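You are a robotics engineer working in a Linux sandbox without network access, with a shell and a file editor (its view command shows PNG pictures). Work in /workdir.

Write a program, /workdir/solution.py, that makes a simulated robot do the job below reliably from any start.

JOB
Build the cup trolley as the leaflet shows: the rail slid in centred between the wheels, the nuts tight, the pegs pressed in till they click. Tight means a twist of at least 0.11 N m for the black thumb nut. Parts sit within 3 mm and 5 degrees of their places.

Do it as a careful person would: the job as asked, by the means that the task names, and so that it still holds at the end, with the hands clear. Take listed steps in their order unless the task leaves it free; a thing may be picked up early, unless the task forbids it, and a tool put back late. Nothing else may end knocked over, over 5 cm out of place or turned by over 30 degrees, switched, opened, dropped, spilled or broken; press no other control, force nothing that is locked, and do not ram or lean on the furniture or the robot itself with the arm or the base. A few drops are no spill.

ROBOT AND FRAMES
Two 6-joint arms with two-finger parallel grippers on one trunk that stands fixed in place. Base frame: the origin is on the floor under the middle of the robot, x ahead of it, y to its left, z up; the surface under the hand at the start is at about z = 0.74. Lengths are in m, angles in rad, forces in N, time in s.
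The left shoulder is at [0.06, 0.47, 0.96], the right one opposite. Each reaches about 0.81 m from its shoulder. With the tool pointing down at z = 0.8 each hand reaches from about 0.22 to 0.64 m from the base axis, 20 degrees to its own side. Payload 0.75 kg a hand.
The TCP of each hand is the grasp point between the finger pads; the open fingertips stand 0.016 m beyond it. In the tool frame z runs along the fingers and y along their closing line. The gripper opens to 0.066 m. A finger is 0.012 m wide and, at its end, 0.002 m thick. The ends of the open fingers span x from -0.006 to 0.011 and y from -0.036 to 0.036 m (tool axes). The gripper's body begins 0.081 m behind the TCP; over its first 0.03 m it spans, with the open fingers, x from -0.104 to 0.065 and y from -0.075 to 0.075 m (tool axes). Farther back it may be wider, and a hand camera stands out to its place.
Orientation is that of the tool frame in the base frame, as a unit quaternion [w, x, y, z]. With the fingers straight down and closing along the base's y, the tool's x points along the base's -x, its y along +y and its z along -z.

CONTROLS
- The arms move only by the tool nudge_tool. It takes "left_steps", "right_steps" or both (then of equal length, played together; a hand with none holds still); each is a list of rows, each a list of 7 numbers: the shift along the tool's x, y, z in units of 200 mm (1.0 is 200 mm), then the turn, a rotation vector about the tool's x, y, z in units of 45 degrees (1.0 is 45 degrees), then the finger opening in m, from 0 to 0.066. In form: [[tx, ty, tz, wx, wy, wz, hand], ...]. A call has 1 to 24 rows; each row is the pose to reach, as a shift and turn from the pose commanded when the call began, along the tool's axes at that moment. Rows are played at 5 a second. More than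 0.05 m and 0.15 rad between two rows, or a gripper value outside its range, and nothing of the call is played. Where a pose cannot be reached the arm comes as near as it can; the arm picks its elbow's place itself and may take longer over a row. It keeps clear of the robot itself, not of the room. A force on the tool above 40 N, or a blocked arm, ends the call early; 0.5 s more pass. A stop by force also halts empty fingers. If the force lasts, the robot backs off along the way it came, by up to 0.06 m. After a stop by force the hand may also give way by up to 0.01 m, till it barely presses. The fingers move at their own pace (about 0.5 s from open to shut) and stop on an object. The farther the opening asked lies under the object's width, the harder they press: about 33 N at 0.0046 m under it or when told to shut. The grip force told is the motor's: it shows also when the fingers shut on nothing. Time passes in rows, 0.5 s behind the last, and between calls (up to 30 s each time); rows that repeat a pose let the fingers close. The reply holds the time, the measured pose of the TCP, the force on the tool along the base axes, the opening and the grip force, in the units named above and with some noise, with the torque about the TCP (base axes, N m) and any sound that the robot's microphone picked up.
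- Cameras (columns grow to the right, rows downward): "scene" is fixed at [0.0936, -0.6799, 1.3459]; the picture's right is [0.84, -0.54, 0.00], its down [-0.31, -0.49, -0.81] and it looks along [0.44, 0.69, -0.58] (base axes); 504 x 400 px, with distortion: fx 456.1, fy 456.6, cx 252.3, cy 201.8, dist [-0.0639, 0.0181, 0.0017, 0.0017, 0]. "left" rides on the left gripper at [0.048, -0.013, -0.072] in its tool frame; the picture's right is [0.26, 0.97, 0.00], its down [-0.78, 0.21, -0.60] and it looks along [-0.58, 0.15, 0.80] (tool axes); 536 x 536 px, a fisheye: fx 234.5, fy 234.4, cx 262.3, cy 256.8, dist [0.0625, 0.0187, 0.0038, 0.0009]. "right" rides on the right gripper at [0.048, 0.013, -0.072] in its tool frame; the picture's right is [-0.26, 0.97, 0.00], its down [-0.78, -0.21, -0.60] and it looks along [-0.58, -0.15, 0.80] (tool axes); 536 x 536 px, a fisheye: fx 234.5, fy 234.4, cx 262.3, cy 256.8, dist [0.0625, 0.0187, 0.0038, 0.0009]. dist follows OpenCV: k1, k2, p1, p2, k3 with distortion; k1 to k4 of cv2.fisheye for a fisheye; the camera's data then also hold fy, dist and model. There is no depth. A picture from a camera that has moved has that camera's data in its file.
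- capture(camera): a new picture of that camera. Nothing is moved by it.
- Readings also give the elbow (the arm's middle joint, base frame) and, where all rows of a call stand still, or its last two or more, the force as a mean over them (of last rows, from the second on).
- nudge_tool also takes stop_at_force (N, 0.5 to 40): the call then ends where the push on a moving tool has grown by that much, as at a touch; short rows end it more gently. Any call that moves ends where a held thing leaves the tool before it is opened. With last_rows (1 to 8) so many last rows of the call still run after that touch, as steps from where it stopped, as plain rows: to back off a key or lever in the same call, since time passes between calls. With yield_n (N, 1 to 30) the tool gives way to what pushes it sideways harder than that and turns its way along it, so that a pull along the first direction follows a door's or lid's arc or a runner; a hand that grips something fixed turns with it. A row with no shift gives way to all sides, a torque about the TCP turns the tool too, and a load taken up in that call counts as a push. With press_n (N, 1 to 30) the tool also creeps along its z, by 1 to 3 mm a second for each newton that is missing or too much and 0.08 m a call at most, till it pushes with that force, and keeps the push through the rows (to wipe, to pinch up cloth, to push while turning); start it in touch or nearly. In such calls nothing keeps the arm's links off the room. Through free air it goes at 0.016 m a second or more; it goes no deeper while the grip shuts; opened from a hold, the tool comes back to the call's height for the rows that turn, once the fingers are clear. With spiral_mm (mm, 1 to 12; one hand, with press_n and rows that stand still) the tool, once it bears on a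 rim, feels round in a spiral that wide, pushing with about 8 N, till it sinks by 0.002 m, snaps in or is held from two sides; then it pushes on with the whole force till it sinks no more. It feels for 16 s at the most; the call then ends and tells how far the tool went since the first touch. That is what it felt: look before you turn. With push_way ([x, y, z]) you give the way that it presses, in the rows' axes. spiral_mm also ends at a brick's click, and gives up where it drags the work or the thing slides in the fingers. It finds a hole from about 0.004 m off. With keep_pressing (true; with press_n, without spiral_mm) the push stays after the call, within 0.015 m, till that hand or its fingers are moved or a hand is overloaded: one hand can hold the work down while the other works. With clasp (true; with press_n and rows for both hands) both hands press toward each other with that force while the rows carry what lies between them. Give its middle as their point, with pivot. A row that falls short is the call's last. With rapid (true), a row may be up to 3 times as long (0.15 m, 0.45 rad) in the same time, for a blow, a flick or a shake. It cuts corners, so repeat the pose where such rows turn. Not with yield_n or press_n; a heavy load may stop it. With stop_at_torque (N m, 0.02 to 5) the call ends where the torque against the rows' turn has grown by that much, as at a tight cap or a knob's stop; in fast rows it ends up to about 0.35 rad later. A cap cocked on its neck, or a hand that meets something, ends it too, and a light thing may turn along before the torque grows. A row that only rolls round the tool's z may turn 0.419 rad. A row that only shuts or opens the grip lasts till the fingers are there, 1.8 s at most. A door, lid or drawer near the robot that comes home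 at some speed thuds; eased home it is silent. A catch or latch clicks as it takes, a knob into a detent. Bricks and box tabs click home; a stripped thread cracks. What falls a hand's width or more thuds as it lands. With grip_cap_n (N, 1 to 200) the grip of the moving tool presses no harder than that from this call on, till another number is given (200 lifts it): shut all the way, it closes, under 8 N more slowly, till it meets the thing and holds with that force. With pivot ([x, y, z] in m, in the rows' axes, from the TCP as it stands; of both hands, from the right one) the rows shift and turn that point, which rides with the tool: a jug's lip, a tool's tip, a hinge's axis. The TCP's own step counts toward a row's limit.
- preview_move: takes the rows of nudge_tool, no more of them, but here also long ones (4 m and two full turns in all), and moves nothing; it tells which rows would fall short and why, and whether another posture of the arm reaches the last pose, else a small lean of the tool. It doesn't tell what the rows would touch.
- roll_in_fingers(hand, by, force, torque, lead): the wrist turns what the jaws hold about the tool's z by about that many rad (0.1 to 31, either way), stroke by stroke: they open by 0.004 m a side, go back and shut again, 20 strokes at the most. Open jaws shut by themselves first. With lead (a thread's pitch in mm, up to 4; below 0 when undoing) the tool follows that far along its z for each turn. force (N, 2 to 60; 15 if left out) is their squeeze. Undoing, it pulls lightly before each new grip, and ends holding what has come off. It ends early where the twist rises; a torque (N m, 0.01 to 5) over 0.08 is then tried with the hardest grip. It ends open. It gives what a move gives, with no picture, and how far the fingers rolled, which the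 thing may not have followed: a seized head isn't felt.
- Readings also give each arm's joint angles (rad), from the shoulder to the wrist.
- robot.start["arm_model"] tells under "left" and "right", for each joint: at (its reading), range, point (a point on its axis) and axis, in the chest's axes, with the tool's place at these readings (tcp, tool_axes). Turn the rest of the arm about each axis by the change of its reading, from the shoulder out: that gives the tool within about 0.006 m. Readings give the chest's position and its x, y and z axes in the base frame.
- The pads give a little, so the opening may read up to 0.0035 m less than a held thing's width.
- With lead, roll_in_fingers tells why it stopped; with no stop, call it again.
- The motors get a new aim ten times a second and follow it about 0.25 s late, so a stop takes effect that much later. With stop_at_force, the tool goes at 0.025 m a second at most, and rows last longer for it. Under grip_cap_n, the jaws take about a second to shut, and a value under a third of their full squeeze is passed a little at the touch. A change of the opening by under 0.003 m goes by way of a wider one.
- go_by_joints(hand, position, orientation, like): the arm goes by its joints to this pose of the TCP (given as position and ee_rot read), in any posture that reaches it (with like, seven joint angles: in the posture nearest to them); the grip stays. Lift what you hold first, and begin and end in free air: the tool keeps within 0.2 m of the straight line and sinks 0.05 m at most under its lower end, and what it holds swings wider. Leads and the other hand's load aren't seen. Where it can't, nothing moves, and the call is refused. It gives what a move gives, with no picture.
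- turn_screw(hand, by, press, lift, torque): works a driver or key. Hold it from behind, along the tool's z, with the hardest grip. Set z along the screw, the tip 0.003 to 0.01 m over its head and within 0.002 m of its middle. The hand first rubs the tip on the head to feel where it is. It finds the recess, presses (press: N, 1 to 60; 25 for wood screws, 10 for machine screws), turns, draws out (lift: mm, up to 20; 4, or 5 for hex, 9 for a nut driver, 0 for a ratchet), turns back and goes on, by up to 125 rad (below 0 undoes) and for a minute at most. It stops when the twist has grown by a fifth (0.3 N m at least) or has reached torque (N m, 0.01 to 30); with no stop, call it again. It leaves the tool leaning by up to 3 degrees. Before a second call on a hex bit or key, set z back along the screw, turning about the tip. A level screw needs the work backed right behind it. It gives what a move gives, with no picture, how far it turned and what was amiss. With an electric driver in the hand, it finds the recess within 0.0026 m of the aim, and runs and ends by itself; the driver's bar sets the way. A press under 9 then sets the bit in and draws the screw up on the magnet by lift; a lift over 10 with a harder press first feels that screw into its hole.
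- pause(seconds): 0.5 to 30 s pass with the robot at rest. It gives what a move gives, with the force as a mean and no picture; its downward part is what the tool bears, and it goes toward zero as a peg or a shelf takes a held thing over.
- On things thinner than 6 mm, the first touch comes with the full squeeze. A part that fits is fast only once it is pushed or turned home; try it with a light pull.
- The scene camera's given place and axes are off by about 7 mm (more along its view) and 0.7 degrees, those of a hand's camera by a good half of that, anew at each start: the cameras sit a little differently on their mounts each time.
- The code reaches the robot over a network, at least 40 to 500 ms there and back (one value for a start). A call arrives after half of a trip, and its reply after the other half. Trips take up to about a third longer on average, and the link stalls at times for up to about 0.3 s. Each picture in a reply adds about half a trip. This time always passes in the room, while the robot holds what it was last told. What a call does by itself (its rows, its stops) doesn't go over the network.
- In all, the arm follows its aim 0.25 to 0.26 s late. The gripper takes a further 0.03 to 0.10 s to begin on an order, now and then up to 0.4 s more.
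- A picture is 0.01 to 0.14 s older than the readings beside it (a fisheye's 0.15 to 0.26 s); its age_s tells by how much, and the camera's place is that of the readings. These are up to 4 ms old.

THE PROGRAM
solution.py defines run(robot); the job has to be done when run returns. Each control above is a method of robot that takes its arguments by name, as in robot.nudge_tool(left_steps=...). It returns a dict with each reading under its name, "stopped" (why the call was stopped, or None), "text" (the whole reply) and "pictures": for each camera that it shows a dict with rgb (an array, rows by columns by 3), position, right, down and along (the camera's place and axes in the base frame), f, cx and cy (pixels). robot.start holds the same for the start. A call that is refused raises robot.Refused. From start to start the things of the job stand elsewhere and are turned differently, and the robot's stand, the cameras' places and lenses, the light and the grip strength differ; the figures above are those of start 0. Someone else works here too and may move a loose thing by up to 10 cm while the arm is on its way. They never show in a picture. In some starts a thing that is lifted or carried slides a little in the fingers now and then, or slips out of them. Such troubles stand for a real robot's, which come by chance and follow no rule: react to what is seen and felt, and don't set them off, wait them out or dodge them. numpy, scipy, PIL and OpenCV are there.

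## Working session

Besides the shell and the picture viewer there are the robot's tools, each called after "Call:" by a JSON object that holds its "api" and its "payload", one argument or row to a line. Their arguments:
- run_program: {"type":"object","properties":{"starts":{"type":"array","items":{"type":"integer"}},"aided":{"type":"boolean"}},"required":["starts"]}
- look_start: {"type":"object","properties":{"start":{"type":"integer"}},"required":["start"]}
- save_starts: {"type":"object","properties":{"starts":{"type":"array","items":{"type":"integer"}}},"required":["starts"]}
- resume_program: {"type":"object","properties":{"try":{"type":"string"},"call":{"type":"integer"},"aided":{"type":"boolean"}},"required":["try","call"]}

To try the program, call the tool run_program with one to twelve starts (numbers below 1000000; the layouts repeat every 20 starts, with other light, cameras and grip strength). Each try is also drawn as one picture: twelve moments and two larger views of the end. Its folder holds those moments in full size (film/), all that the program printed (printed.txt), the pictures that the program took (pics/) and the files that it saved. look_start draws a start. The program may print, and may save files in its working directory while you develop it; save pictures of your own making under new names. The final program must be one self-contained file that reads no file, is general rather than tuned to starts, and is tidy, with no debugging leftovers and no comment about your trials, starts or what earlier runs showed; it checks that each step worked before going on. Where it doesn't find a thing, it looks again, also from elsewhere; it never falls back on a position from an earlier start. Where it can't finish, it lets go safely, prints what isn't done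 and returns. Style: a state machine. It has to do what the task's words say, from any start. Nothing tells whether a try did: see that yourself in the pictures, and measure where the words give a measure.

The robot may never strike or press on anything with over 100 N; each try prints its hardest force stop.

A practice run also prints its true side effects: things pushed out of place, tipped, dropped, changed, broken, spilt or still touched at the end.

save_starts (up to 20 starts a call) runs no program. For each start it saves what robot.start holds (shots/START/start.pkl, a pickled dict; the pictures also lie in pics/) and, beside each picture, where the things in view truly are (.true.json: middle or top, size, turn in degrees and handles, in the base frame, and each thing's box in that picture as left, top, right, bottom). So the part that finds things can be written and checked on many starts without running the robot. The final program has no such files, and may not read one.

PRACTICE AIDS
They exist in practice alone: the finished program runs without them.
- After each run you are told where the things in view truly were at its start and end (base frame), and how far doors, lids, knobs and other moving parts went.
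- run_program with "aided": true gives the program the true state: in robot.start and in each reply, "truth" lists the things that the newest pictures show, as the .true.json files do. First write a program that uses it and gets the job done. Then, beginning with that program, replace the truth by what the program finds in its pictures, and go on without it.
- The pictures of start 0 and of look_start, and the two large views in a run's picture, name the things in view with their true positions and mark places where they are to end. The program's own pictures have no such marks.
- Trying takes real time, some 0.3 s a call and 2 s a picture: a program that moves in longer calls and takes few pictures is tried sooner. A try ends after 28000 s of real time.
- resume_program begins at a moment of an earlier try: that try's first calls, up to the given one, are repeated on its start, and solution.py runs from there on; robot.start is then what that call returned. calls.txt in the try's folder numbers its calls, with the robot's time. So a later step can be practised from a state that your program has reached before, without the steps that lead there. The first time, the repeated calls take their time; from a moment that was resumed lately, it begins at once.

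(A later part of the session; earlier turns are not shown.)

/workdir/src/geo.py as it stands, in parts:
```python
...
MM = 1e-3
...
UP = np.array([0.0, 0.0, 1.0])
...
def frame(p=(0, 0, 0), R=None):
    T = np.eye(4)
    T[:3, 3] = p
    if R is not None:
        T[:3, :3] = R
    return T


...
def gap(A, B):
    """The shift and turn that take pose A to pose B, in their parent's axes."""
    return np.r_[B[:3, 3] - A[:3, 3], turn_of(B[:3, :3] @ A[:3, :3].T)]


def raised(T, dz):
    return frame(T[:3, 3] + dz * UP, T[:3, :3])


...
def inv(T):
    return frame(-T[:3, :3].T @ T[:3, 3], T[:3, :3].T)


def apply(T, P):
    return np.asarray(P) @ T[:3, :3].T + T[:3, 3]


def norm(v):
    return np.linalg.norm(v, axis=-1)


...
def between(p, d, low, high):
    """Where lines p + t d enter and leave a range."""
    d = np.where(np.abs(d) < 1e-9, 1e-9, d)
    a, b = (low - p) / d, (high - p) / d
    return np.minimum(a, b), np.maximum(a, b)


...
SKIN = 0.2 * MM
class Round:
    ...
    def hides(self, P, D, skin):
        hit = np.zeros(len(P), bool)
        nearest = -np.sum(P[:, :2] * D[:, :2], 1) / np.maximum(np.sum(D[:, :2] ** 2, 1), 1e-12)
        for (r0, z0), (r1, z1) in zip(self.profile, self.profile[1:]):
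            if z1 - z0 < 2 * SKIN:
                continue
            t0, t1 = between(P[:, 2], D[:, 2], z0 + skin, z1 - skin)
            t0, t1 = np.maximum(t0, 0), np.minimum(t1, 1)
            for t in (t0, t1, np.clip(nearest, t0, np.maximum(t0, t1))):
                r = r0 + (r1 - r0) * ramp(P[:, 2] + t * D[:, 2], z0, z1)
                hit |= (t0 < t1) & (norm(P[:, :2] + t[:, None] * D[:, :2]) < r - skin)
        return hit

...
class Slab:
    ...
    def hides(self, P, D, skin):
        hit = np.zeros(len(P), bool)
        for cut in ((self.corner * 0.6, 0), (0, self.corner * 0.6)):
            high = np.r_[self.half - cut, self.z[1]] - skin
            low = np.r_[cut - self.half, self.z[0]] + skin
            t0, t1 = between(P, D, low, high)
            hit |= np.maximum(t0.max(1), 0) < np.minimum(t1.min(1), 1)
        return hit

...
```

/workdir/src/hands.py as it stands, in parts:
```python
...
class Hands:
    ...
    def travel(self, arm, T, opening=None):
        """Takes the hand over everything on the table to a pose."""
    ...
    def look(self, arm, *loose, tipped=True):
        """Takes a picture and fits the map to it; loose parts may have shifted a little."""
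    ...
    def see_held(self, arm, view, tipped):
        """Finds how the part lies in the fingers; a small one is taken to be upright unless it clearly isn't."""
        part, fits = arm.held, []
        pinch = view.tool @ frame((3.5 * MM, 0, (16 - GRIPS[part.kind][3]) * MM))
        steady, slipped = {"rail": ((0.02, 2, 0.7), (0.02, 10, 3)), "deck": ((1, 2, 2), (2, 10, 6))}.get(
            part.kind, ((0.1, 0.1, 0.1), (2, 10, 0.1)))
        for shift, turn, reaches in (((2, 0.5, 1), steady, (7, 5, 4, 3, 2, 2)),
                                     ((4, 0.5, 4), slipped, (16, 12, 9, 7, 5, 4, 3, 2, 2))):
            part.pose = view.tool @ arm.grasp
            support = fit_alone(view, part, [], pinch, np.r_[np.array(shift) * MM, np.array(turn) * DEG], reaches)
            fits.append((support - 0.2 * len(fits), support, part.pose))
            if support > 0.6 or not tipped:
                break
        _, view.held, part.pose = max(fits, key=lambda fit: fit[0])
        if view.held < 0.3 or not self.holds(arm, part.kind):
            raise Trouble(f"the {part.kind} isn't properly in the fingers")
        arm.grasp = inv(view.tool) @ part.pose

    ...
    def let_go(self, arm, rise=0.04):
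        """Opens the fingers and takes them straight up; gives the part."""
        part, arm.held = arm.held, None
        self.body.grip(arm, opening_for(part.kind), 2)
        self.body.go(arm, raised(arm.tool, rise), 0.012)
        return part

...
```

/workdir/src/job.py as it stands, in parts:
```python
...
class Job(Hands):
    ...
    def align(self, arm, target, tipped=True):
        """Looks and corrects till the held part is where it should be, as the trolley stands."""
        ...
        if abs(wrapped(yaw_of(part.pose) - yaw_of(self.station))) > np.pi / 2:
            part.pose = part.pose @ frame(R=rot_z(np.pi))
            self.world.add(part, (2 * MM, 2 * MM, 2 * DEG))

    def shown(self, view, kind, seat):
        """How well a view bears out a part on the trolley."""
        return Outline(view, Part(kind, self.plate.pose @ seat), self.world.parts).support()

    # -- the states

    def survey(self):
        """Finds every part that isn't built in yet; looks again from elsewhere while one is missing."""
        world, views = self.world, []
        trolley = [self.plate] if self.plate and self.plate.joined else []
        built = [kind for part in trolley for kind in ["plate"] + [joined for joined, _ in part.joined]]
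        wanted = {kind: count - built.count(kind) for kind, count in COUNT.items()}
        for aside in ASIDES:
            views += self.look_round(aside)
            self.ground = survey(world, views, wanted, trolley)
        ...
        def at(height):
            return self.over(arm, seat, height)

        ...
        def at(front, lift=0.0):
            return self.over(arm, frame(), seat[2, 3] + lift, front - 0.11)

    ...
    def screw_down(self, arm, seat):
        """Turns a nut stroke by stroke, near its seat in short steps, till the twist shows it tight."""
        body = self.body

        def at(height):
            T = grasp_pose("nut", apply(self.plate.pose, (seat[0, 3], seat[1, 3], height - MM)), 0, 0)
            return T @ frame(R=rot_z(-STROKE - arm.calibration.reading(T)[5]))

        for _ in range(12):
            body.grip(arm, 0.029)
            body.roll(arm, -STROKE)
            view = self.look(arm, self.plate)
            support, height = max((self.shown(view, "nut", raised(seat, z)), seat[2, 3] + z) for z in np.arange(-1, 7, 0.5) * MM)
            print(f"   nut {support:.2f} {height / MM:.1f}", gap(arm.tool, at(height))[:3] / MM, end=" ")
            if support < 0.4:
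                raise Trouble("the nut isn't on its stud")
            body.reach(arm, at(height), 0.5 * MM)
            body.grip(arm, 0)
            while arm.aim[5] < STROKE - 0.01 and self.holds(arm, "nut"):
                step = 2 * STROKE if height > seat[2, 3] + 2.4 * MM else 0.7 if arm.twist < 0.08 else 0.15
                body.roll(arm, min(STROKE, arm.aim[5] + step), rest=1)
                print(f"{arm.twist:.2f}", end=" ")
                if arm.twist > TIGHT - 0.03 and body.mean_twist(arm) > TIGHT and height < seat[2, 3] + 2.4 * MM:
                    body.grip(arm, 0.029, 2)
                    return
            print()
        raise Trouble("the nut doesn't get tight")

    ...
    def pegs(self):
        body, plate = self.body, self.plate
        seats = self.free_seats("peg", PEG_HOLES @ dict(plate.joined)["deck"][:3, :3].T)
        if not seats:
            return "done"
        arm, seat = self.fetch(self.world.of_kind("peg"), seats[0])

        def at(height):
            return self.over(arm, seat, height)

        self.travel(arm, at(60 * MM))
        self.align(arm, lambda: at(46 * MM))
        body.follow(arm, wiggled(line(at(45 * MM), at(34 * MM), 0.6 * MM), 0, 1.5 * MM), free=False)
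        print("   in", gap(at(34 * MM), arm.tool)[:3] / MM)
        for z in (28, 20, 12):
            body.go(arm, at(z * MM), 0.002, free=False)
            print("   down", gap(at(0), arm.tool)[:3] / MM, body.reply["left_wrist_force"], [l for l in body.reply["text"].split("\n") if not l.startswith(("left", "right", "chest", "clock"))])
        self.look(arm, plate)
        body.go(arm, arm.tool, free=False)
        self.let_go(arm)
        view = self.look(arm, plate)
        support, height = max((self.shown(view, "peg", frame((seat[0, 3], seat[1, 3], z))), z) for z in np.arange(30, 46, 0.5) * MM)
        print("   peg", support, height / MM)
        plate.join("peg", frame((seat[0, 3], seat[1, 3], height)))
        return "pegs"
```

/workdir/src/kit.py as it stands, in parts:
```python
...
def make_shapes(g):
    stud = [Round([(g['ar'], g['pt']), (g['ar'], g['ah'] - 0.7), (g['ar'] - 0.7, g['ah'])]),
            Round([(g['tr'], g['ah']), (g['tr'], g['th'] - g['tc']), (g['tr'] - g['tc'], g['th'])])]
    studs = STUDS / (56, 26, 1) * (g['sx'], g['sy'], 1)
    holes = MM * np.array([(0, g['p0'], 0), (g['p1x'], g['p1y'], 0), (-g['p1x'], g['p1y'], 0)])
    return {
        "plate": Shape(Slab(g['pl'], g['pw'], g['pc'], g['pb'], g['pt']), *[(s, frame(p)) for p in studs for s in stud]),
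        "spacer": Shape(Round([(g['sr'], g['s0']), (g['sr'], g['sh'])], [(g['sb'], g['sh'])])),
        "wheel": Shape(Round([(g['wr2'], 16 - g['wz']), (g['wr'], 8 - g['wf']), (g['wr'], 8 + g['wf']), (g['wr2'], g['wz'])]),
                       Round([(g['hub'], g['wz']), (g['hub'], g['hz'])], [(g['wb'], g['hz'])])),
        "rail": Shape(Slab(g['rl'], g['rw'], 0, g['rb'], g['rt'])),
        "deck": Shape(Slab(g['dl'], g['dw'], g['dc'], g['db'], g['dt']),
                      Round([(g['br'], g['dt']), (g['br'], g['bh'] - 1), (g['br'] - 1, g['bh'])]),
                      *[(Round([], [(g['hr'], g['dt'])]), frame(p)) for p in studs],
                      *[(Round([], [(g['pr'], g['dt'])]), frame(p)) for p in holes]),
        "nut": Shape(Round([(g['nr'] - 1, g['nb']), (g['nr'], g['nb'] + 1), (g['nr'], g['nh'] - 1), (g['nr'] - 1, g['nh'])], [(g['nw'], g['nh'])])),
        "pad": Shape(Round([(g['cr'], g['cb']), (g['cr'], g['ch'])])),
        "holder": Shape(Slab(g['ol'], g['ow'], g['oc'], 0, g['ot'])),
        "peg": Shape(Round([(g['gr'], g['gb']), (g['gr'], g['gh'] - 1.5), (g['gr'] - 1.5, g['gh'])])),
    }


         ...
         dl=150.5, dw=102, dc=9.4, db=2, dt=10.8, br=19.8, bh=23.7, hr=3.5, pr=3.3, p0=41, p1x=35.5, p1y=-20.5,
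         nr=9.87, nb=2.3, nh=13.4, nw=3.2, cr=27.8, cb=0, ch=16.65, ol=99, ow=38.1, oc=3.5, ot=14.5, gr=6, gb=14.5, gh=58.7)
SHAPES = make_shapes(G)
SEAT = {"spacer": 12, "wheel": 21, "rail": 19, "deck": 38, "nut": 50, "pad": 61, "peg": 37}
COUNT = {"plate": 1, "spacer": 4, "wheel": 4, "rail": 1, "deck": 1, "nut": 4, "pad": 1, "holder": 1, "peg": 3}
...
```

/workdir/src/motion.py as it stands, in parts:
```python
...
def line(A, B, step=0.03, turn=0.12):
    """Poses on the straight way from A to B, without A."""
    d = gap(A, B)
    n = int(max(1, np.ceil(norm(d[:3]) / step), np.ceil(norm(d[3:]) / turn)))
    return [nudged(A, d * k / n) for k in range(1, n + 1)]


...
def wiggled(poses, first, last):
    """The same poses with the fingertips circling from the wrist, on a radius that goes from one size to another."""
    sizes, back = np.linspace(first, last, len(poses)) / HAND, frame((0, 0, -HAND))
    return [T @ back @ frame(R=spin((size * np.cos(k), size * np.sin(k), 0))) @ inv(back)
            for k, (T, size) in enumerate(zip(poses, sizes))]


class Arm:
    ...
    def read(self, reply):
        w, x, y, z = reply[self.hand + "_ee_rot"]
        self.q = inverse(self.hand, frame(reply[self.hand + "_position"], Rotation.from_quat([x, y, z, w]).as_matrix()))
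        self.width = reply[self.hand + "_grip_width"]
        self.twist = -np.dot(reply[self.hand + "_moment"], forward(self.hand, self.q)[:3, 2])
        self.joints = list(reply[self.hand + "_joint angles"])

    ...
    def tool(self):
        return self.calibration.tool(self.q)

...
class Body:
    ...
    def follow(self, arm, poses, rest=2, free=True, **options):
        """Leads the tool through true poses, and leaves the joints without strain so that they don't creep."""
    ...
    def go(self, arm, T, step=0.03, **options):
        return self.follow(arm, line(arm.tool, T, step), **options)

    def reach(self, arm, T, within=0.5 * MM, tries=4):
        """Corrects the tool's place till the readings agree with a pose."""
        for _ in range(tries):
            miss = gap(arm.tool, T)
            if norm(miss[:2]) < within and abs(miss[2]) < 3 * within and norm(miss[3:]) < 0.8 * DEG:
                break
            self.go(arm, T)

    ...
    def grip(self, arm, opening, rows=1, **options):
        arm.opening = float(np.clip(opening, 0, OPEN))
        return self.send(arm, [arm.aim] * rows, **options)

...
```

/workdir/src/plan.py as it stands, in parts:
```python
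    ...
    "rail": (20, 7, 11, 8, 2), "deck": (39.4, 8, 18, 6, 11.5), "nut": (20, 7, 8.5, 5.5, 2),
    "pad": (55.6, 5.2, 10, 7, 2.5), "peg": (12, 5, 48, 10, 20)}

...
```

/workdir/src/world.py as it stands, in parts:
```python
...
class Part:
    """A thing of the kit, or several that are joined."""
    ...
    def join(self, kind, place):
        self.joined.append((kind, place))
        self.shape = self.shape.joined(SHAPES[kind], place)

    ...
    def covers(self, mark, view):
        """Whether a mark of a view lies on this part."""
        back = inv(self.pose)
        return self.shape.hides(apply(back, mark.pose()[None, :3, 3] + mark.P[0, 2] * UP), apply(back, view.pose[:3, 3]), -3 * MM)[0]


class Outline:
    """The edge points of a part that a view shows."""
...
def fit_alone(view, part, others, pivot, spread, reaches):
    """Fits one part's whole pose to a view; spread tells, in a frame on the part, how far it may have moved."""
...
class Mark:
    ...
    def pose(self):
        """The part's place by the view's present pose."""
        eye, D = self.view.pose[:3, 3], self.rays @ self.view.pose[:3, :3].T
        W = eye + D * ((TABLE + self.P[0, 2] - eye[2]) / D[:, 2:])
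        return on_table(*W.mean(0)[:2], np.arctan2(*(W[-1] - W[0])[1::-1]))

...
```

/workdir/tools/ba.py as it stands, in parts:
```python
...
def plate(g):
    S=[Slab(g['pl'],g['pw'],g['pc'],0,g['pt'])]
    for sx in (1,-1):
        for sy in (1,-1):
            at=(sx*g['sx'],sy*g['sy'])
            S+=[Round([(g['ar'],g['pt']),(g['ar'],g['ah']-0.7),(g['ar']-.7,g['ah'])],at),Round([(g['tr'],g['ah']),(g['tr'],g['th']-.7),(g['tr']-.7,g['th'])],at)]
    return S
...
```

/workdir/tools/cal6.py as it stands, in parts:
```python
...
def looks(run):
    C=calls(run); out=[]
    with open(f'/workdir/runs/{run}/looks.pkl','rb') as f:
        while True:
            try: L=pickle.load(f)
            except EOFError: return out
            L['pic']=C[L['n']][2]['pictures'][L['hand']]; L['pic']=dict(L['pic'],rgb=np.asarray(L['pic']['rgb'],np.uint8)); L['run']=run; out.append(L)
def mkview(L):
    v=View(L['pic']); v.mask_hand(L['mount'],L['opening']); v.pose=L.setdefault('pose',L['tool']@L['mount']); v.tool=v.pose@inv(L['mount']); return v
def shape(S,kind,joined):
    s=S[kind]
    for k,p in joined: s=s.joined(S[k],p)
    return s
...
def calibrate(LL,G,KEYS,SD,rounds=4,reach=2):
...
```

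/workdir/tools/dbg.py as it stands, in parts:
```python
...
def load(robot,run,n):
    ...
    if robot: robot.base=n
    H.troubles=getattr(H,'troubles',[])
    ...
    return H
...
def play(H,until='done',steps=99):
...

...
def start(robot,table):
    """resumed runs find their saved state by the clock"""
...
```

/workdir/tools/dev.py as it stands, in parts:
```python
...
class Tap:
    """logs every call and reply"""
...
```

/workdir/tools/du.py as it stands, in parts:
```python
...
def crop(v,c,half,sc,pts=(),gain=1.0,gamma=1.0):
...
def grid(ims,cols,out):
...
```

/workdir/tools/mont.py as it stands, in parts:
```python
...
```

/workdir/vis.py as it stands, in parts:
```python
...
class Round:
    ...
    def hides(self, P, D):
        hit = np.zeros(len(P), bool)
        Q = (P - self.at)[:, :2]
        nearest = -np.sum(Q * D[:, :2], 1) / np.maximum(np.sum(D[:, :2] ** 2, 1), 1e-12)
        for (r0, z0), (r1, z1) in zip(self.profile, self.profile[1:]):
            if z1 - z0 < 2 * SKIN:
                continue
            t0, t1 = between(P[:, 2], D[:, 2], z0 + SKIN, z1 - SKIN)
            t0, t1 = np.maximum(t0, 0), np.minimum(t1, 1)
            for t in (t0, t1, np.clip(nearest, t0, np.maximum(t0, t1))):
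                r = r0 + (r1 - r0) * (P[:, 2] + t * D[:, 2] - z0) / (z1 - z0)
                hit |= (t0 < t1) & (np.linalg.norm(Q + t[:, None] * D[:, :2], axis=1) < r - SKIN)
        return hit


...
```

View /workdir/v/a.png

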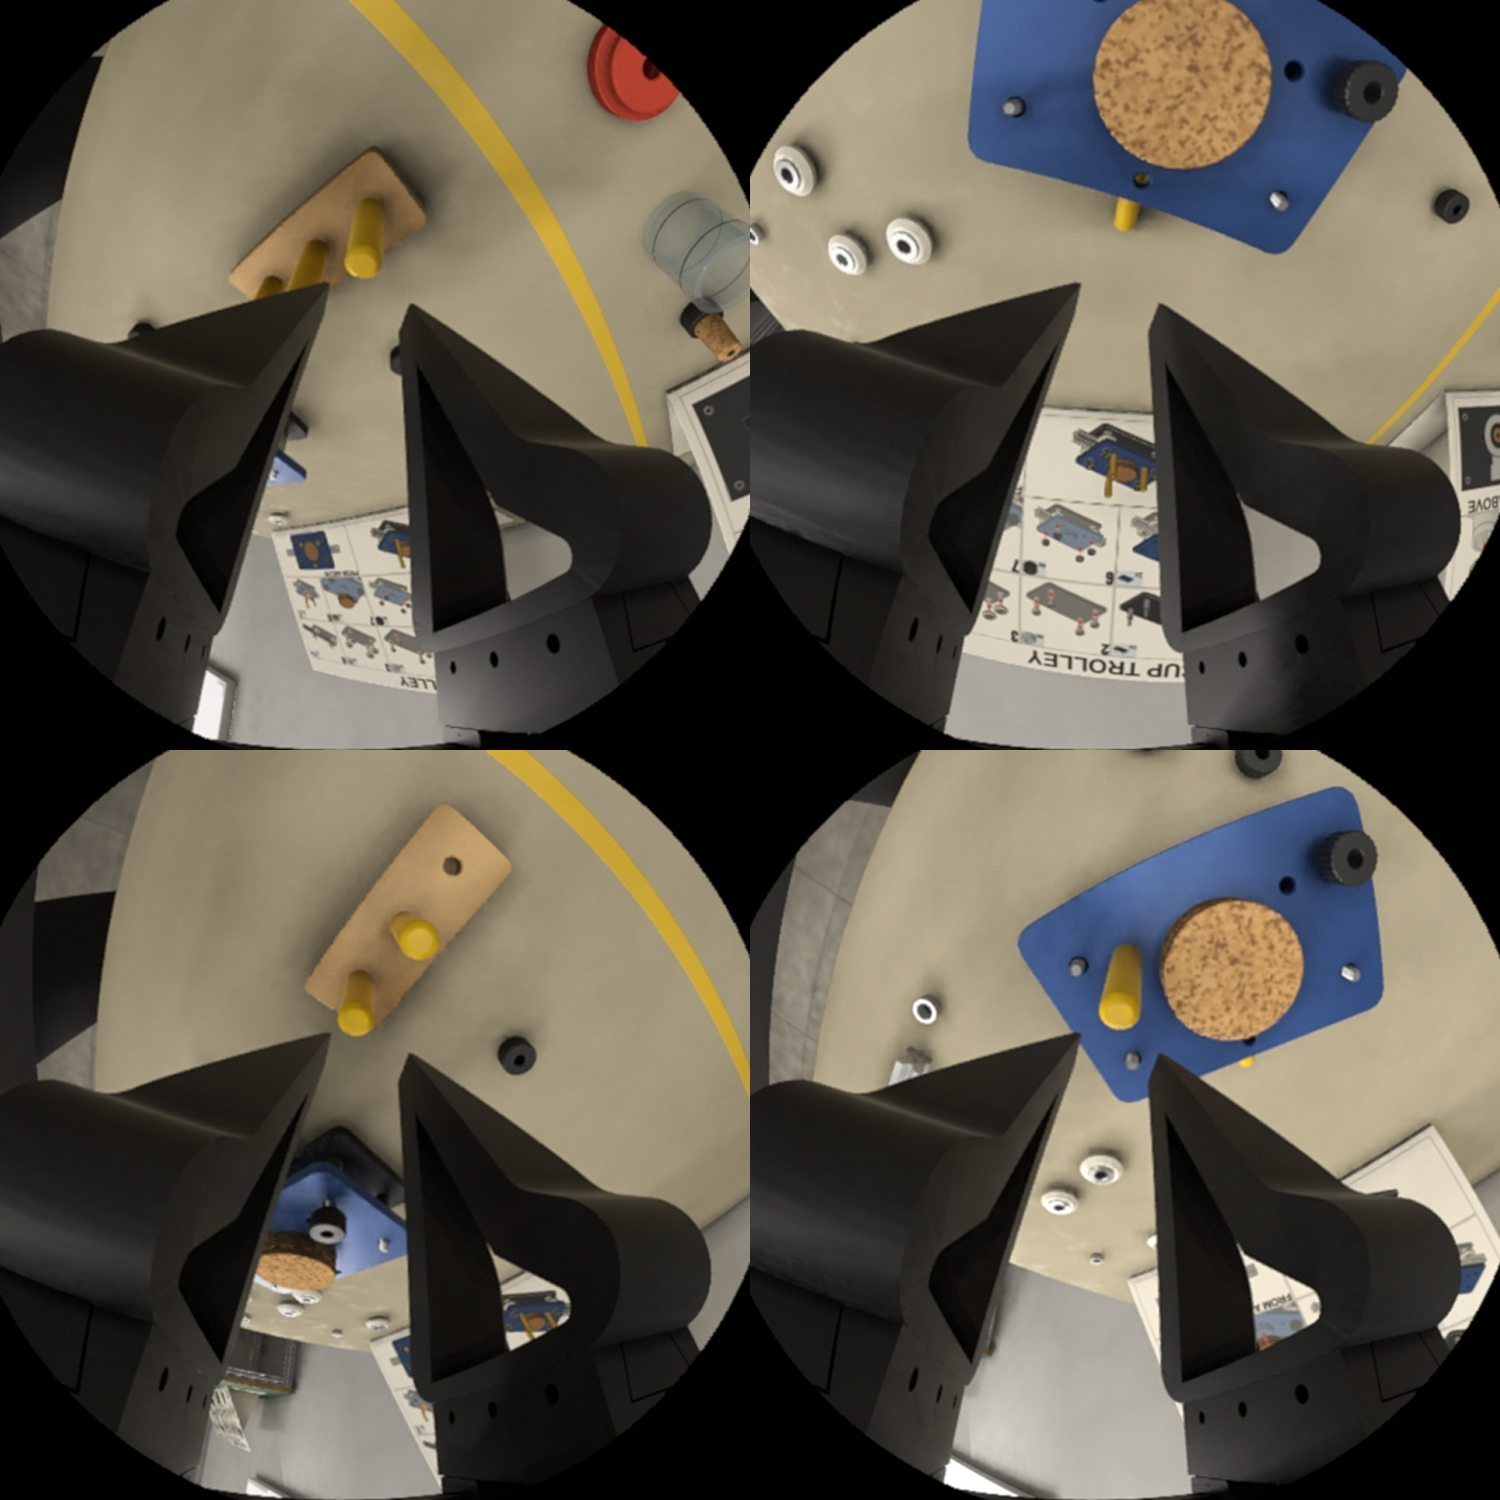

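```bash
cd /workdir; grep -rhA14 '"yellow cup peg"' shots/*/pics/000_left.true.json shots/*/pics/000_right.true.json | tr -d ' \n' | grep -o '"name":"yellowcuppeg"[^}]*' | head -2 | cut -c1-300; python3 - <<'E'
import sys; sys.path.insert(0,'/workdir/tools')
from cal6 import *
import json,glob
for f in glob.glob('shots/*/pics/*.true.json'):
    T=[t for t in json.load(open(f))['things'] if 'peg' in t['name']]
    if T: print(T[:2]); break
LL={L['n']+101:L for L in looks('021_start9')}
ims=[]
for n,c,h in ((167,(268,165),45),(170,(258,215),60),(173,(258,215),60),(196,(290,160),60),(215,(255,215),65),(219,(265,165),45),(206,(258,215),60),(190,(258,215),65)):
    ims.append(cv2.resize(crop(mkview(LL[n]),c,h,4,gamma=0.7),(400,400),interpolation=cv2.INTER_CUBIC))
grid(ims,4,'v/a.png')
E
```

```text
(no output)
```

View /workdir/v/a.png

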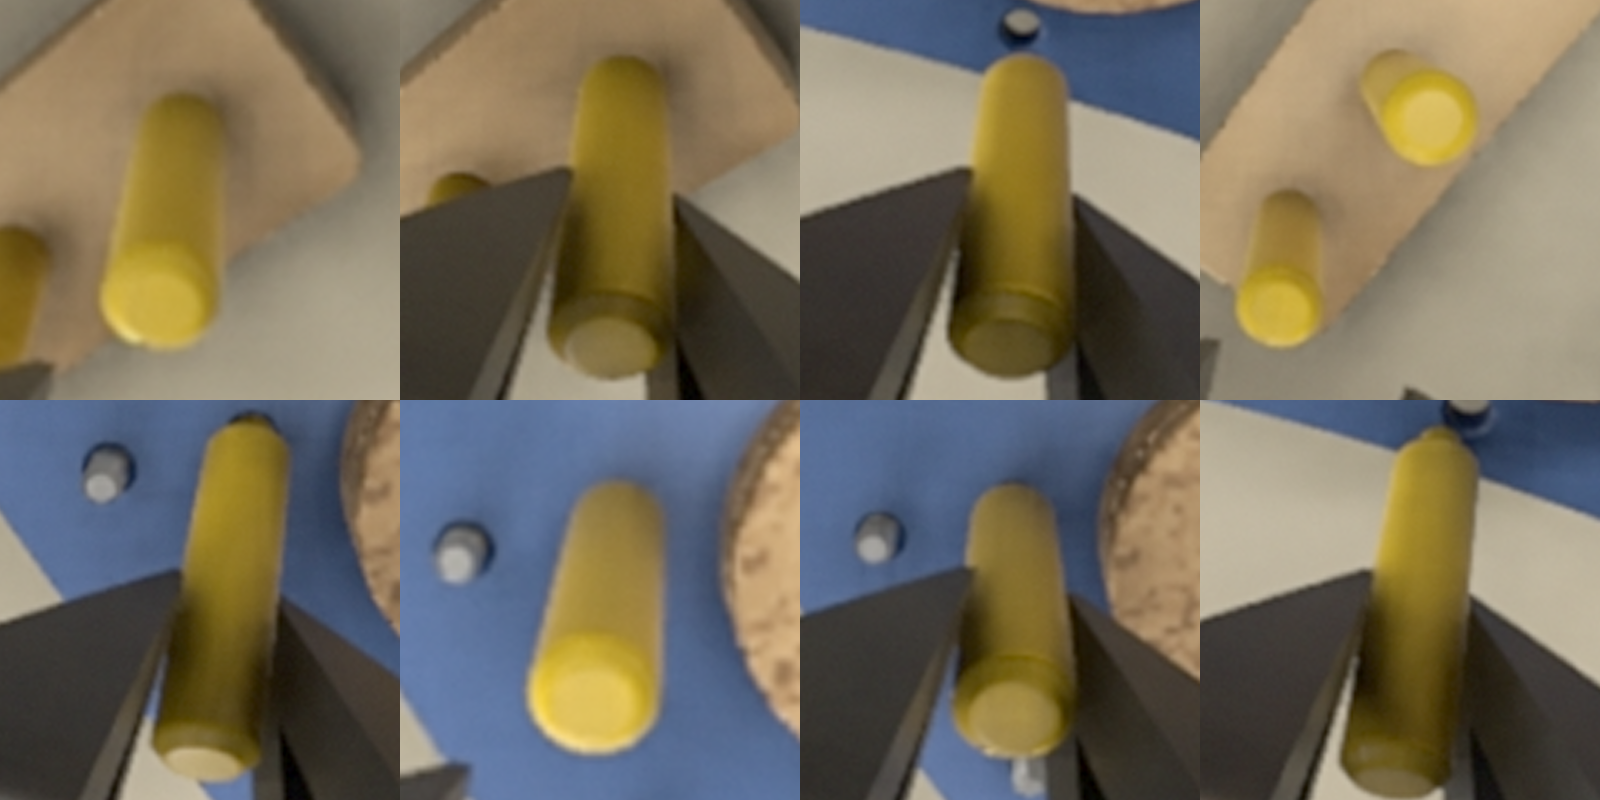

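```bash
cd /workdir; python3 - <<'E'
s=open('src/geo.py').read()
s=s.replace("t0, t1 = between(P[:, 2], D[:, 2], z0 + skin, z1 - skin)","t0, t1 = between(P[:, 2], D[:, 2], z0 + SKIN, z1 - SKIN)")
s=s.replace('''            high = np.r_[self.half - cut, self.z[1]] - skin
            low = np.r_[cut - self.half, self.z[0]] + skin
''','''            high = np.r_[self.half - cut - skin, self.z[1] - SKIN]
            low = np.r_[cut - self.half + skin, self.z[0] + SKIN]
''')
open('src/geo.py','w').write(s)
s=open('src/world.py').read()
s=s.replace('''        back = inv(self.pose)
        return self.shape.hides(apply(back, mark.pose()[None, :3, 3] + mark.P[0, 2] * UP), apply(back, view.pose[:3, 3]), -3 * MM)[0]''','''        eye, spot = apply(inv(self.pose), [view.pose[:3, 3], mark.pose()[:3, 3] + mark.P[0, 2] * UP])
        return self.shape.hides((eye + (spot - eye) * eye[2] / (eye[2] - spot[2]))[None], eye, -3 * MM)[0]''')
open('src/world.py','w').write(s)
s=open('src/kit.py').read()
s=s.replace('''(g['gr'], g['gh'] - 1.5), (g['gr'] - 1.5, g['gh'])])),''','''(g['gr'], g['gh'] - g['gc']), (g['gt'], g['gh'])], [(g['gt'], g['gh'])])),''')
s=s.replace("gr=6, gb=14.5, gh=58.7","gr=6, gb=14.6, gh=59.5, gc=2, gt=4.3").replace('"pad": 61, "peg": 37','"pad": 50, "peg": 35')
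open('src/kit.py','w').write(s)
E
cat > /tmp/c.py <<'E'
import sys; sys.path.insert(0,'/workdir/tools')
from cal6 import *
LL=[L for r in ('021_start9','018_start0','018_start7','018_start9','017_start2','015_start2','015_start11') for L in looks(r) if any(k=='peg' and norm(p[:2,3]-L['tool'][:2,3])<0.12 for k,p,j in L['parts'])]
for L in LL: L['held']=L['held'] and (L['held'] if L['held'][0]!='peg' else None)
LL=LL[:24]+LL[24::3]
print(len(LL))
calibrate(LL,dict(G),dict(peg='gr gb gh gc gt',holder='ot'),dict(gh=2,gb=1),rounds=5,reach=3)
E
python3 /tmp/c.py
```

```text
33
0 gr=5.90 gb=14.49 gh=59.68 gc=1.77 gt=4.39 ot=14.77
   {'nut': 0.95, 'holder': 0.91, 'plate': 0.83, 'peg': 0.8, 'pad': 0.9, 'nut*': 0.86, 'spacer': 0.79, 'deck*': 0.86, 'spacer*': 0.78, 'wheel*': 0.75} dz 0.21223226413928864
1 gr=5.90 gb=14.47 gh=59.84 gc=1.79 gt=4.42 ot=14.81
   {'nut': 0.95, 'holder': 0.92, 'plate': 0.83, 'peg': 0.87, 'pad': 0.89, 'nut*': 0.86, 'spacer': 0.8, 'deck*': 0.86, 'spacer*': 0.78, 'wheel*': 0.76} dz 0.17708213776122508
2 gr=5.90 gb=14.46 gh=59.95 gc=1.83 gt=4.42 ot=14.81
   {'nut': 0.95, 'holder': 0.92, 'plate': 0.83, 'peg': 0.88, 'pad': 0.89, 'nut*': 0.86, 'spacer': 0.8, 'deck*': 0.86, 'spacer*': 0.78, 'wheel*': 0.76} dz 0.19376254569919593
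3 gr=5.90 gb=14.51 gh=59.99 gc=1.84 gt=4.42 ot=14.82
   {'nut': 0.95, 'holder': 0.92, 'plate': 0.83, 'peg': 0.89, 'pad': 0.89, 'nut*': 0.86, 'spacer': 0.8, 'deck*': 0.86, 'spacer*': 0.79, 'wheel*': 0.76} dz 0.18609980960189917
4 gr=5.89 gb=14.63 gh=60.00 gc=1.83 gt=4.42 ot=14.83
   {'nut': 0.95, 'holder': 0.93, 'plate': 0.83, 'peg': 0.89, 'pad': 0.89, 'nut*': 0.86, 'spacer': 0.8, 'deck*': 0.86, 'spacer*': 0.79, 'wheel*': 0.76} dz 0.17804419642111685
```

```bash
cd /workdir; python3 - <<'E'
s=open('src/kit.py').read()
s=s.replace("gr=6, gb=14.6, gh=59.5, gc=2, gt=4.3","gr=5.9, gb=15, gh=60, gc=1.85, gt=4.4").replace("ot=14.5","ot=14.8")
open('src/kit.py','w').write(s)
s=open('src/plan.py').read()
s=s.replace('"peg": (12, 5, 48, 10, 20)','"peg": (12, 4, 32, 8, 20)')
open('src/plan.py','w').write(s)
s=open('src/hands.py').read()
s=s.replace('''"deck": ((1, 2, 2), (2, 10, 6))}''','''"deck": ((1, 2, 2), (2, 10, 6)),
                           "peg": ((0.3, 3, 0.1), (2, 10, 0.1))}''')
open('src/hands.py','w').write(s)
s=open('src/job.py').read()
a=s.index('    def shown('); b=s.index('    # -- the states')
s=s[:a]+'''    def shown(self, view, kind, seat):
        """How well a view bears out a part on the trolley."""
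        return Outline(view, Part(kind, self.plate.pose @ seat), self.world.parts).support()

    def find_on(self, view, kind, seat, most):
        """Looks for a part on its seat or up to a height over it; gives the support and how far it lies from the seat."""
        fits = []
        for z in np.arange(0, most + MM, 2 * MM):
            part = Part(kind, self.plate.pose @ raised(seat, z))
            support = fit_alone(view, part, self.world.parts, part.pose, np.r_[0.3, 0.3, 2, 1, 1, 1] * MM, (4, 3, 2, 2))
            fits.append((support, gap(self.plate.pose @ seat, part.pose)[:3]))
        return max(fits, key=lambda fit: fit[0] - 150 * norm(fit[1][:2]))

'''+s[b:]
s=s.replace('''            support, height = max((self.shown(view, "nut", raised(seat, z)), seat[2, 3] + z) for z in np.arange(-1, 7, 0.5) * MM)
            print(f"   nut {support:.2f} {height / MM:.1f}", gap''','''            support, off = self.find_on(view, "nut", seat, 6 * MM)
            height = seat[2, 3] + off[2]
            print(f"   nut {support:.2f}", off / MM, gap''')
a=s.index('        self.travel(arm, at(60 * MM))')
s=s[:a]+'''        self.travel(arm, at(60 * MM))
        self.align(arm, lambda: at(46 * MM))
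        self.align(arm, lambda: at(45 * MM))
        body.follow(arm, wiggled(line(at(44 * MM), at(36 * MM), 0.5 * MM), 0, 1.2 * MM), free=False)
        print("   in", gap(at(0), arm.tool)[:3] / MM)
        for z in (30, 24):
            body.go(arm, at(z * MM), 0.002, free=False)
            print("   down", gap(at(0), arm.tool)[:3] / MM, body.reply["left_wrist_force"], [l for l in body.reply["text"].split("\\n") if not l.startswith(("left", "right", "chest", "clock"))])
        self.look(arm, plate)
        body.go(arm, arm.tool, free=False)
        self.let_go(arm)
        view = self.look(arm, plate)
        print("   peg", self.find_on(view, "peg", seat, 8 * MM)[0], self.find_on(view, "peg", seat, 8 * MM)[1] / MM)
        body.grip(arm, 0)
        R = arm.tool[:3, :3]

        def top(height):
            return frame(apply(plate.pose, (seat[0, 3], seat[1, 3], height + 60 * MM)), R) @ frame((-4 * MM, 0, -16 * MM))

        body.go(arm, top(50 * MM))
        self.look(arm, plate)
        body.reach(arm, top(45 * MM))
        for z in (32, 24, 16, 8, 0):
            body.go(arm, top(z * MM), 0.002, free=False)
            print("   push", gap(top(0), arm.tool)[:3] / MM, body.reply["left_wrist_force"], [l for l in body.reply["text"].split("\\n") if not l.startswith(("left", "right", "chest", "clock"))])
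        body.go(arm, top(50 * MM), 0.006)
        body.grip(arm, 0.03)
        view = self.look(arm, plate)
        print("   peg", self.find_on(view, "peg", seat, 8 * MM)[0], self.find_on(view, "peg", seat, 8 * MM)[1] / MM)
        plate.join("peg", seat)
        return "pegs"
'''
open('src/job.py','w').write(s)
E
cat > solution.py <<'E'
import sys; sys.path.insert(0,'/workdir/tools')
from dbg import *
def run(robot):
    robot=Tap(robot); H=start(robot,[('018_start9',101)]); B=H.body; plate=H.plate; arm=H.arms[H.hand]; seat=H.seat
    arm.held=None; B.grip(arm,0.03); B.go(arm,raised(arm.tool,0.05)); H.survey(); H.state='nuts'
    play(H,'pad',1); H.state='pad'; play(H,'done',3)
E
```

```text
(no output)
```

Call:
{"api": "resume_program", "payload": {
  "try": "018_start9",
  "call": 101,
  "aided": true
}}

```text
start 9: the program ran to its end; ended at 630 s after 261 calls; force stops 0; side effects: none; picture: runs/022_start9/film.png
truly, at the start (base frame, m): black axle plate middle [0.443, -0.059, 0.768], turned 171.0 degrees; aluminium spacer middle [0.416, -0.321, 0.744], turned 73.0 degrees; white rail wheel middle [0.383, -0.221, 0.748], turned -68.0 degrees; aluminium spacer middle [0.275, -0.112, 0.744], turned 45.0 degrees; white rail wheel middle [0.452, -0.148, 0.748], turned -87.0 degrees; aluminium spacer middle [0.408, -0.367, 0.744], turned -99.0 degrees; white rail wheel middle [0.454, -0.213, 0.748], turned -62.0 degrees; aluminium spacer middle [0.564, -0.294, 0.744], turned -67.0 degrees; white rail wheel middle [0.585, -0.199, 0.748], turned -94.0 degrees; slotted aluminium rail middle [0.288, -0.26, 0.75], turned -88.0 degrees; blue trolley deck middle [0.523, 0.141, 0.752], turned -90.0 degrees; cork cup pad middle [0.258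, -0.017, 0.748], turned -119.0 degrees; black thumb nut middle [0.395, 0.297, 0.747], turned -99.0 degrees; black thumb nut middle [0.284, 0.081, 0.747], turned -73.0 degrees; black thumb nut middle [0.328, 0.038, 0.747], turned -77.0 degrees; black thumb nut middle [0.328, 0.109, 0.747], turned -141.0 degrees
truly, at the end (base frame, m): black axle plate middle [0.362, 0.051, 0.768], turned -134.0 degrees; aluminium spacer middle [0.416, -0.321, 0.744], turned 73.0 degrees; white rail wheel middle [0.383, -0.221, 0.748], turned -68.0 degrees; aluminium spacer middle [0.275, -0.112, 0.744], turned 45.0 degrees; white rail wheel middle [0.452, -0.148, 0.748], turned -87.0 degrees; aluminium spacer middle [0.408, -0.367, 0.744], turned -99.0 degrees; white rail wheel middle [0.454, -0.213, 0.748], turned -62.0 degrees; aluminium spacer middle [0.564, -0.294, 0.744], turned -67.0 degrees; white rail wheel middle [0.585, -0.199, 0.748], turned -94.0 degrees; slotted aluminium rail middle [0.288, -0.26, 0.75], turned -88.0 degrees; blue trolley deck middle [0.362, 0.05, 0.79], turned -133.0 degrees; cork cup pad middle [0.362, 0.05, 0.799], turned -60.0 degrees; black thumb nut middle [0.284, 0.081, 0.747], turned -73.0 degrees; black thumb nut middle [0.382, 0.109, 0.797], turned 12.0 degrees; black thumb nut middle [0.328, 0.109, 0.747], turned -141.0 degrees; yellow cup peg middle [0.339, 0.257, 0.774], turned -96.0 degrees
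 0.  -0.4 -0.   0.   0. ] w54.8
 L279 l plate 0.74 [-0.1 -0.1  0. ]
   pad 0.7897928142081064 51.0
== 279 pegs t 486
  T plate[362,51,28]y-134t0 deck[362,51,50]y-134t0 pad[362,50,59]y-60t0 nut[382,109,57]y11t0 nut[328,109,7]y-141t0
 take peg [337.  188.5] left cost 2.4 tilt 0 head 315
 L281 l peg 0.74 [ 0.1 -0.7  0.2]
 L285 l peg 0.61 [ 0.8  0.4 -0. ]
 L288 l plate 0.75 [ 0.3 -0.1  0.2] held 0.94 [ 1.7 -0.2  0.3  0.2  1.9 -0. ] w10.5
 L291 l plate 0.73 [0.1 0.1 0. ] held 0.90 [ 0.1  0.1  0.2 -0.1  0.2  0. ] w10.5
 L295 l plate 0.74 [0.1 0.  0.1] held 0.92 [ 1.6 -0.2 -0.1  0.6  3.  -0. ] w10.9
   in [-0.5 -0.4 39.8]
   down [ 0.7 -1.1 39. ] [-3.2, 4.0, 2.4] []
   down [ 2.  -2.2 35. ] [2.7, -4.3, 8.0] ['heard: snap']
 L301 l plate 0.57 [ 0.5 -1.7 -0.1] held 0.94 [ 5.2  0.2 -1.5 -0.6  9.8  0. ] w10.5
 L305 l plate 0.79 [-0.5  1.6  0.1]
   peg 0.6105885208887893 [-0.2 -0.1  2.9]
 L308 l plate 0.79 [-0.1 -0.2 -0.1]
   push [ 2.3 -1.8 37.5] [5.4, -8.1, 6.1] []
   push [ 3.7 -3.8 37.6] [-2.8, 4.0, 8.1] []
   push [ 5.4 -6.1 37.3] [3.4, -4.8, 12.2] []
   push [ 7.6 -7.3 35.9] [2.9, -4.2, 15.3] []
   push [ 9.4 -8.8 35.3] [-2.5, 5.2, 16.5] []
 L320 l plate 0.84 [0.  0.1 0.1]
   peg 0.6581884746090507 [-0.  -0.4  1.9]
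== 320 pegs t 558
  T plate[362,51,28]y-134t0 deck[362,50,50]y-133t0 pad[363,50,59]y-60t0 nut[382,109,57]y11t0 nut[328,109,7]y-141t0
 take peg [340.9 220.5] left cost 2.4 tilt 0 head 327
 L322 l peg 0.63 [ 0.6 -0.9 -0.5]
 L327 l peg 0.34 [-0.3  0.8  0.2]
 L330 l plate 0.74 [-0.2 -0.2 -0.1] held 0.64 [ 1.3  0.9 -0.4 -0.1  2.   0. ] w10.6
 L334 l plate 0.69 [-0.  -0.  -0.1] held 0.96 [ 0.9  0.1  0.2  0.4  2.1 -0. ] w10.6
 L337 l plate 0.68 [ 0.  -0.   0.1] held 0.97 [-0.  -0.1  0.2  0.1  0.2 -0. ] w10.6
   in [-0.1  0.4 39.6]
   down [ 0.1  0.2 35.4] [0.7, -0.7, 7.3] ['heard: snap']
   down [ 0.6  0.1 33.5] [-2.9, 6.5, 9.2] []
 L345 l plate 0.66 [-0.  -0.2  0.2] held 0.62 [-0.8 -0.1  0.1  0.4 -0.9 -0. ] w10.8
 L349 l plate 0.73 [-0.1  0.3 -0.1]
   peg 0.870399943756029 [0.2 0.1 3.7]
 L352 l plate 0.72 [ 0.   0.1 -0. ]
   push [ 1.2 -1.2 36.8] [1.7, -1.5, 3.1] []
   push [ 2.8 -3.5 36.6] [-0.9, 3.2, 7.6] []
   push [ 4.9 -5.6 36. ] [0.2, -0.5, 13.9] []
   push [ 6.5 -8.8 36. ] [5.6, -6.7, 18.1] []
   push [  7.5 -12.   35.5] [2.4, -3.6, 21.8] []
 L362 l plate 0.76 [ 0.  -0.1 -0. ]
   peg 0.2742909634027897 [ 0.2 -0.3  1.4]
== 362 pegs t 630
  T plate[362,51,28]y-134t0 deck[362,50,50]y-133t0 pad[362,50,59]y-60t0 nut[382,109,57]y12t0 nut[328,109,7]y-141t0
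```

```bash
cd /workdir; head -32 runs/022_start9/printed.txt | cut -c1-330; python3 tools/mont.py v/a.png 4 0.8 crop=200,150,700,650 runs/022_start9/o_{281,285,295,301,305,320,327,337,345,349,352,362}.png
```

```text
resume (1.299999999999983, '018_start9', 101)
 take nut [261.1 138.5] left cost 1.7 tilt 0 head 359
 L124 l nut 0.98 [ 0.6  0.1 -0.1]
 L129 l nut 0.79 [0.2 0.2 0. ]
 L133 l plate 0.82 [-0.   0.4  0.1] held 0.89 [ 0.2 -0.1 -0.2 -0.  -0.   0. ] w18.5
 L135 l plate 0.83 [ 0.  -0.1 -0. ] held 0.74 [ 0.1  0.  -0.1 -0.  -0.  -0. ] w18.5
 L140 l plate 0.82 [-0.7  0.7  0.5]
   nut 0.87 [0.6 0.1 5. ] [-0.5 -0.1 -1.4] 0.03 
 L149 l plate 0.79 [-0.4  0.2  0.4]
   nut 0.78 [0.6 0.1 4.2] [-0.3 -0.1 -0.8] -0.03 
 L154 l plate 0.83 [-0.7 -0.1  0.3]
   nut 0.85 [0.5 0.3 3.2] [-2.  -0.4 -2.1] 0.01 
 L163 l plate 0.83 [-0.5  0.1  0.5]
   nut 0.85 [0.5 0.2 2.4] [-0.7 -0.6 -0.9] 0.02 
 L169 l plate 0.81 [-0.8  0.4  0.6]
   nut 0.79 [0.3 0.3 1.6] [-1.2 -0.7 -1.2] 0.07 0.06 0.04 0.01 0.07 0.02 0.02 0.04 
 L185 l plate 0.81 [-0.1  0.4  0.1]
   nut 0.73 [0.4 0.1 0.7] [-0.  -0.8 -1.4] 0.02 0.09 -0.00 -0.00 0.04 0.01 -0.02 0.20 [0.12, 0.07, 0.07, 0.08] 0.28 [0.15, 0.13, 0.09, 0.15] 
 L210 l plate 0.80 [ 2.2 -0.1 -2.5]
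   nut 0.77 [ 0.1  0.2 -0.2] [ 4.2 -1.  -1.7] 0.10 0.16 0.24 [0.1, 0.11, 0.11, 0.08] 0.21 [0.17, 0.14, 0.12, 0.16] 
 L230 l plate 0.78 [ 1.2  9.9 -3.2]
   nut 0.86 [0.3 0.1 0.1] [ 6.  13.8 -1.7] 0.27 [0.15, 0.16, 0.11, 0.11] 0.33 [0.16, 0.17, 0.14, 0.15] 0.29 [0.16, 0.06, 0.03, -0.0] 0.01 
 L254 l plate 0.00 [-12.1   7.6 -11.4]
   nut 0.25 [-0.  -0.   3.8] [ 3.7 12.   0.6] nuts: the nut isn't on its stud
== 254 recover t 440
  T plate[362,51,28]y-134t0 deck[362,51,50]y-134t0 nut[382,109,57]y11t0
 take pad [261.8 -20.3] left cost 2.0 tilt 0 head 308
 L257 l pad 0.68 [-0.8 -0.4 -0. ]
 L261 l pad 0.91 [ 0.2 -0.1 -0.4]
 L264 l plate 0.83 [-3.3  6.4 -7.9] held 0.98 [-0.1  0.   0.1 -0.  -0.   0. ] w54.8
 L269 l plate 0.79 [0.  0.1 0. ] held 0.96 [-0.1  0.   0.1 -0.  -0.   0. ] w54.8
   in [-0.3  0.7 -0.5]
```

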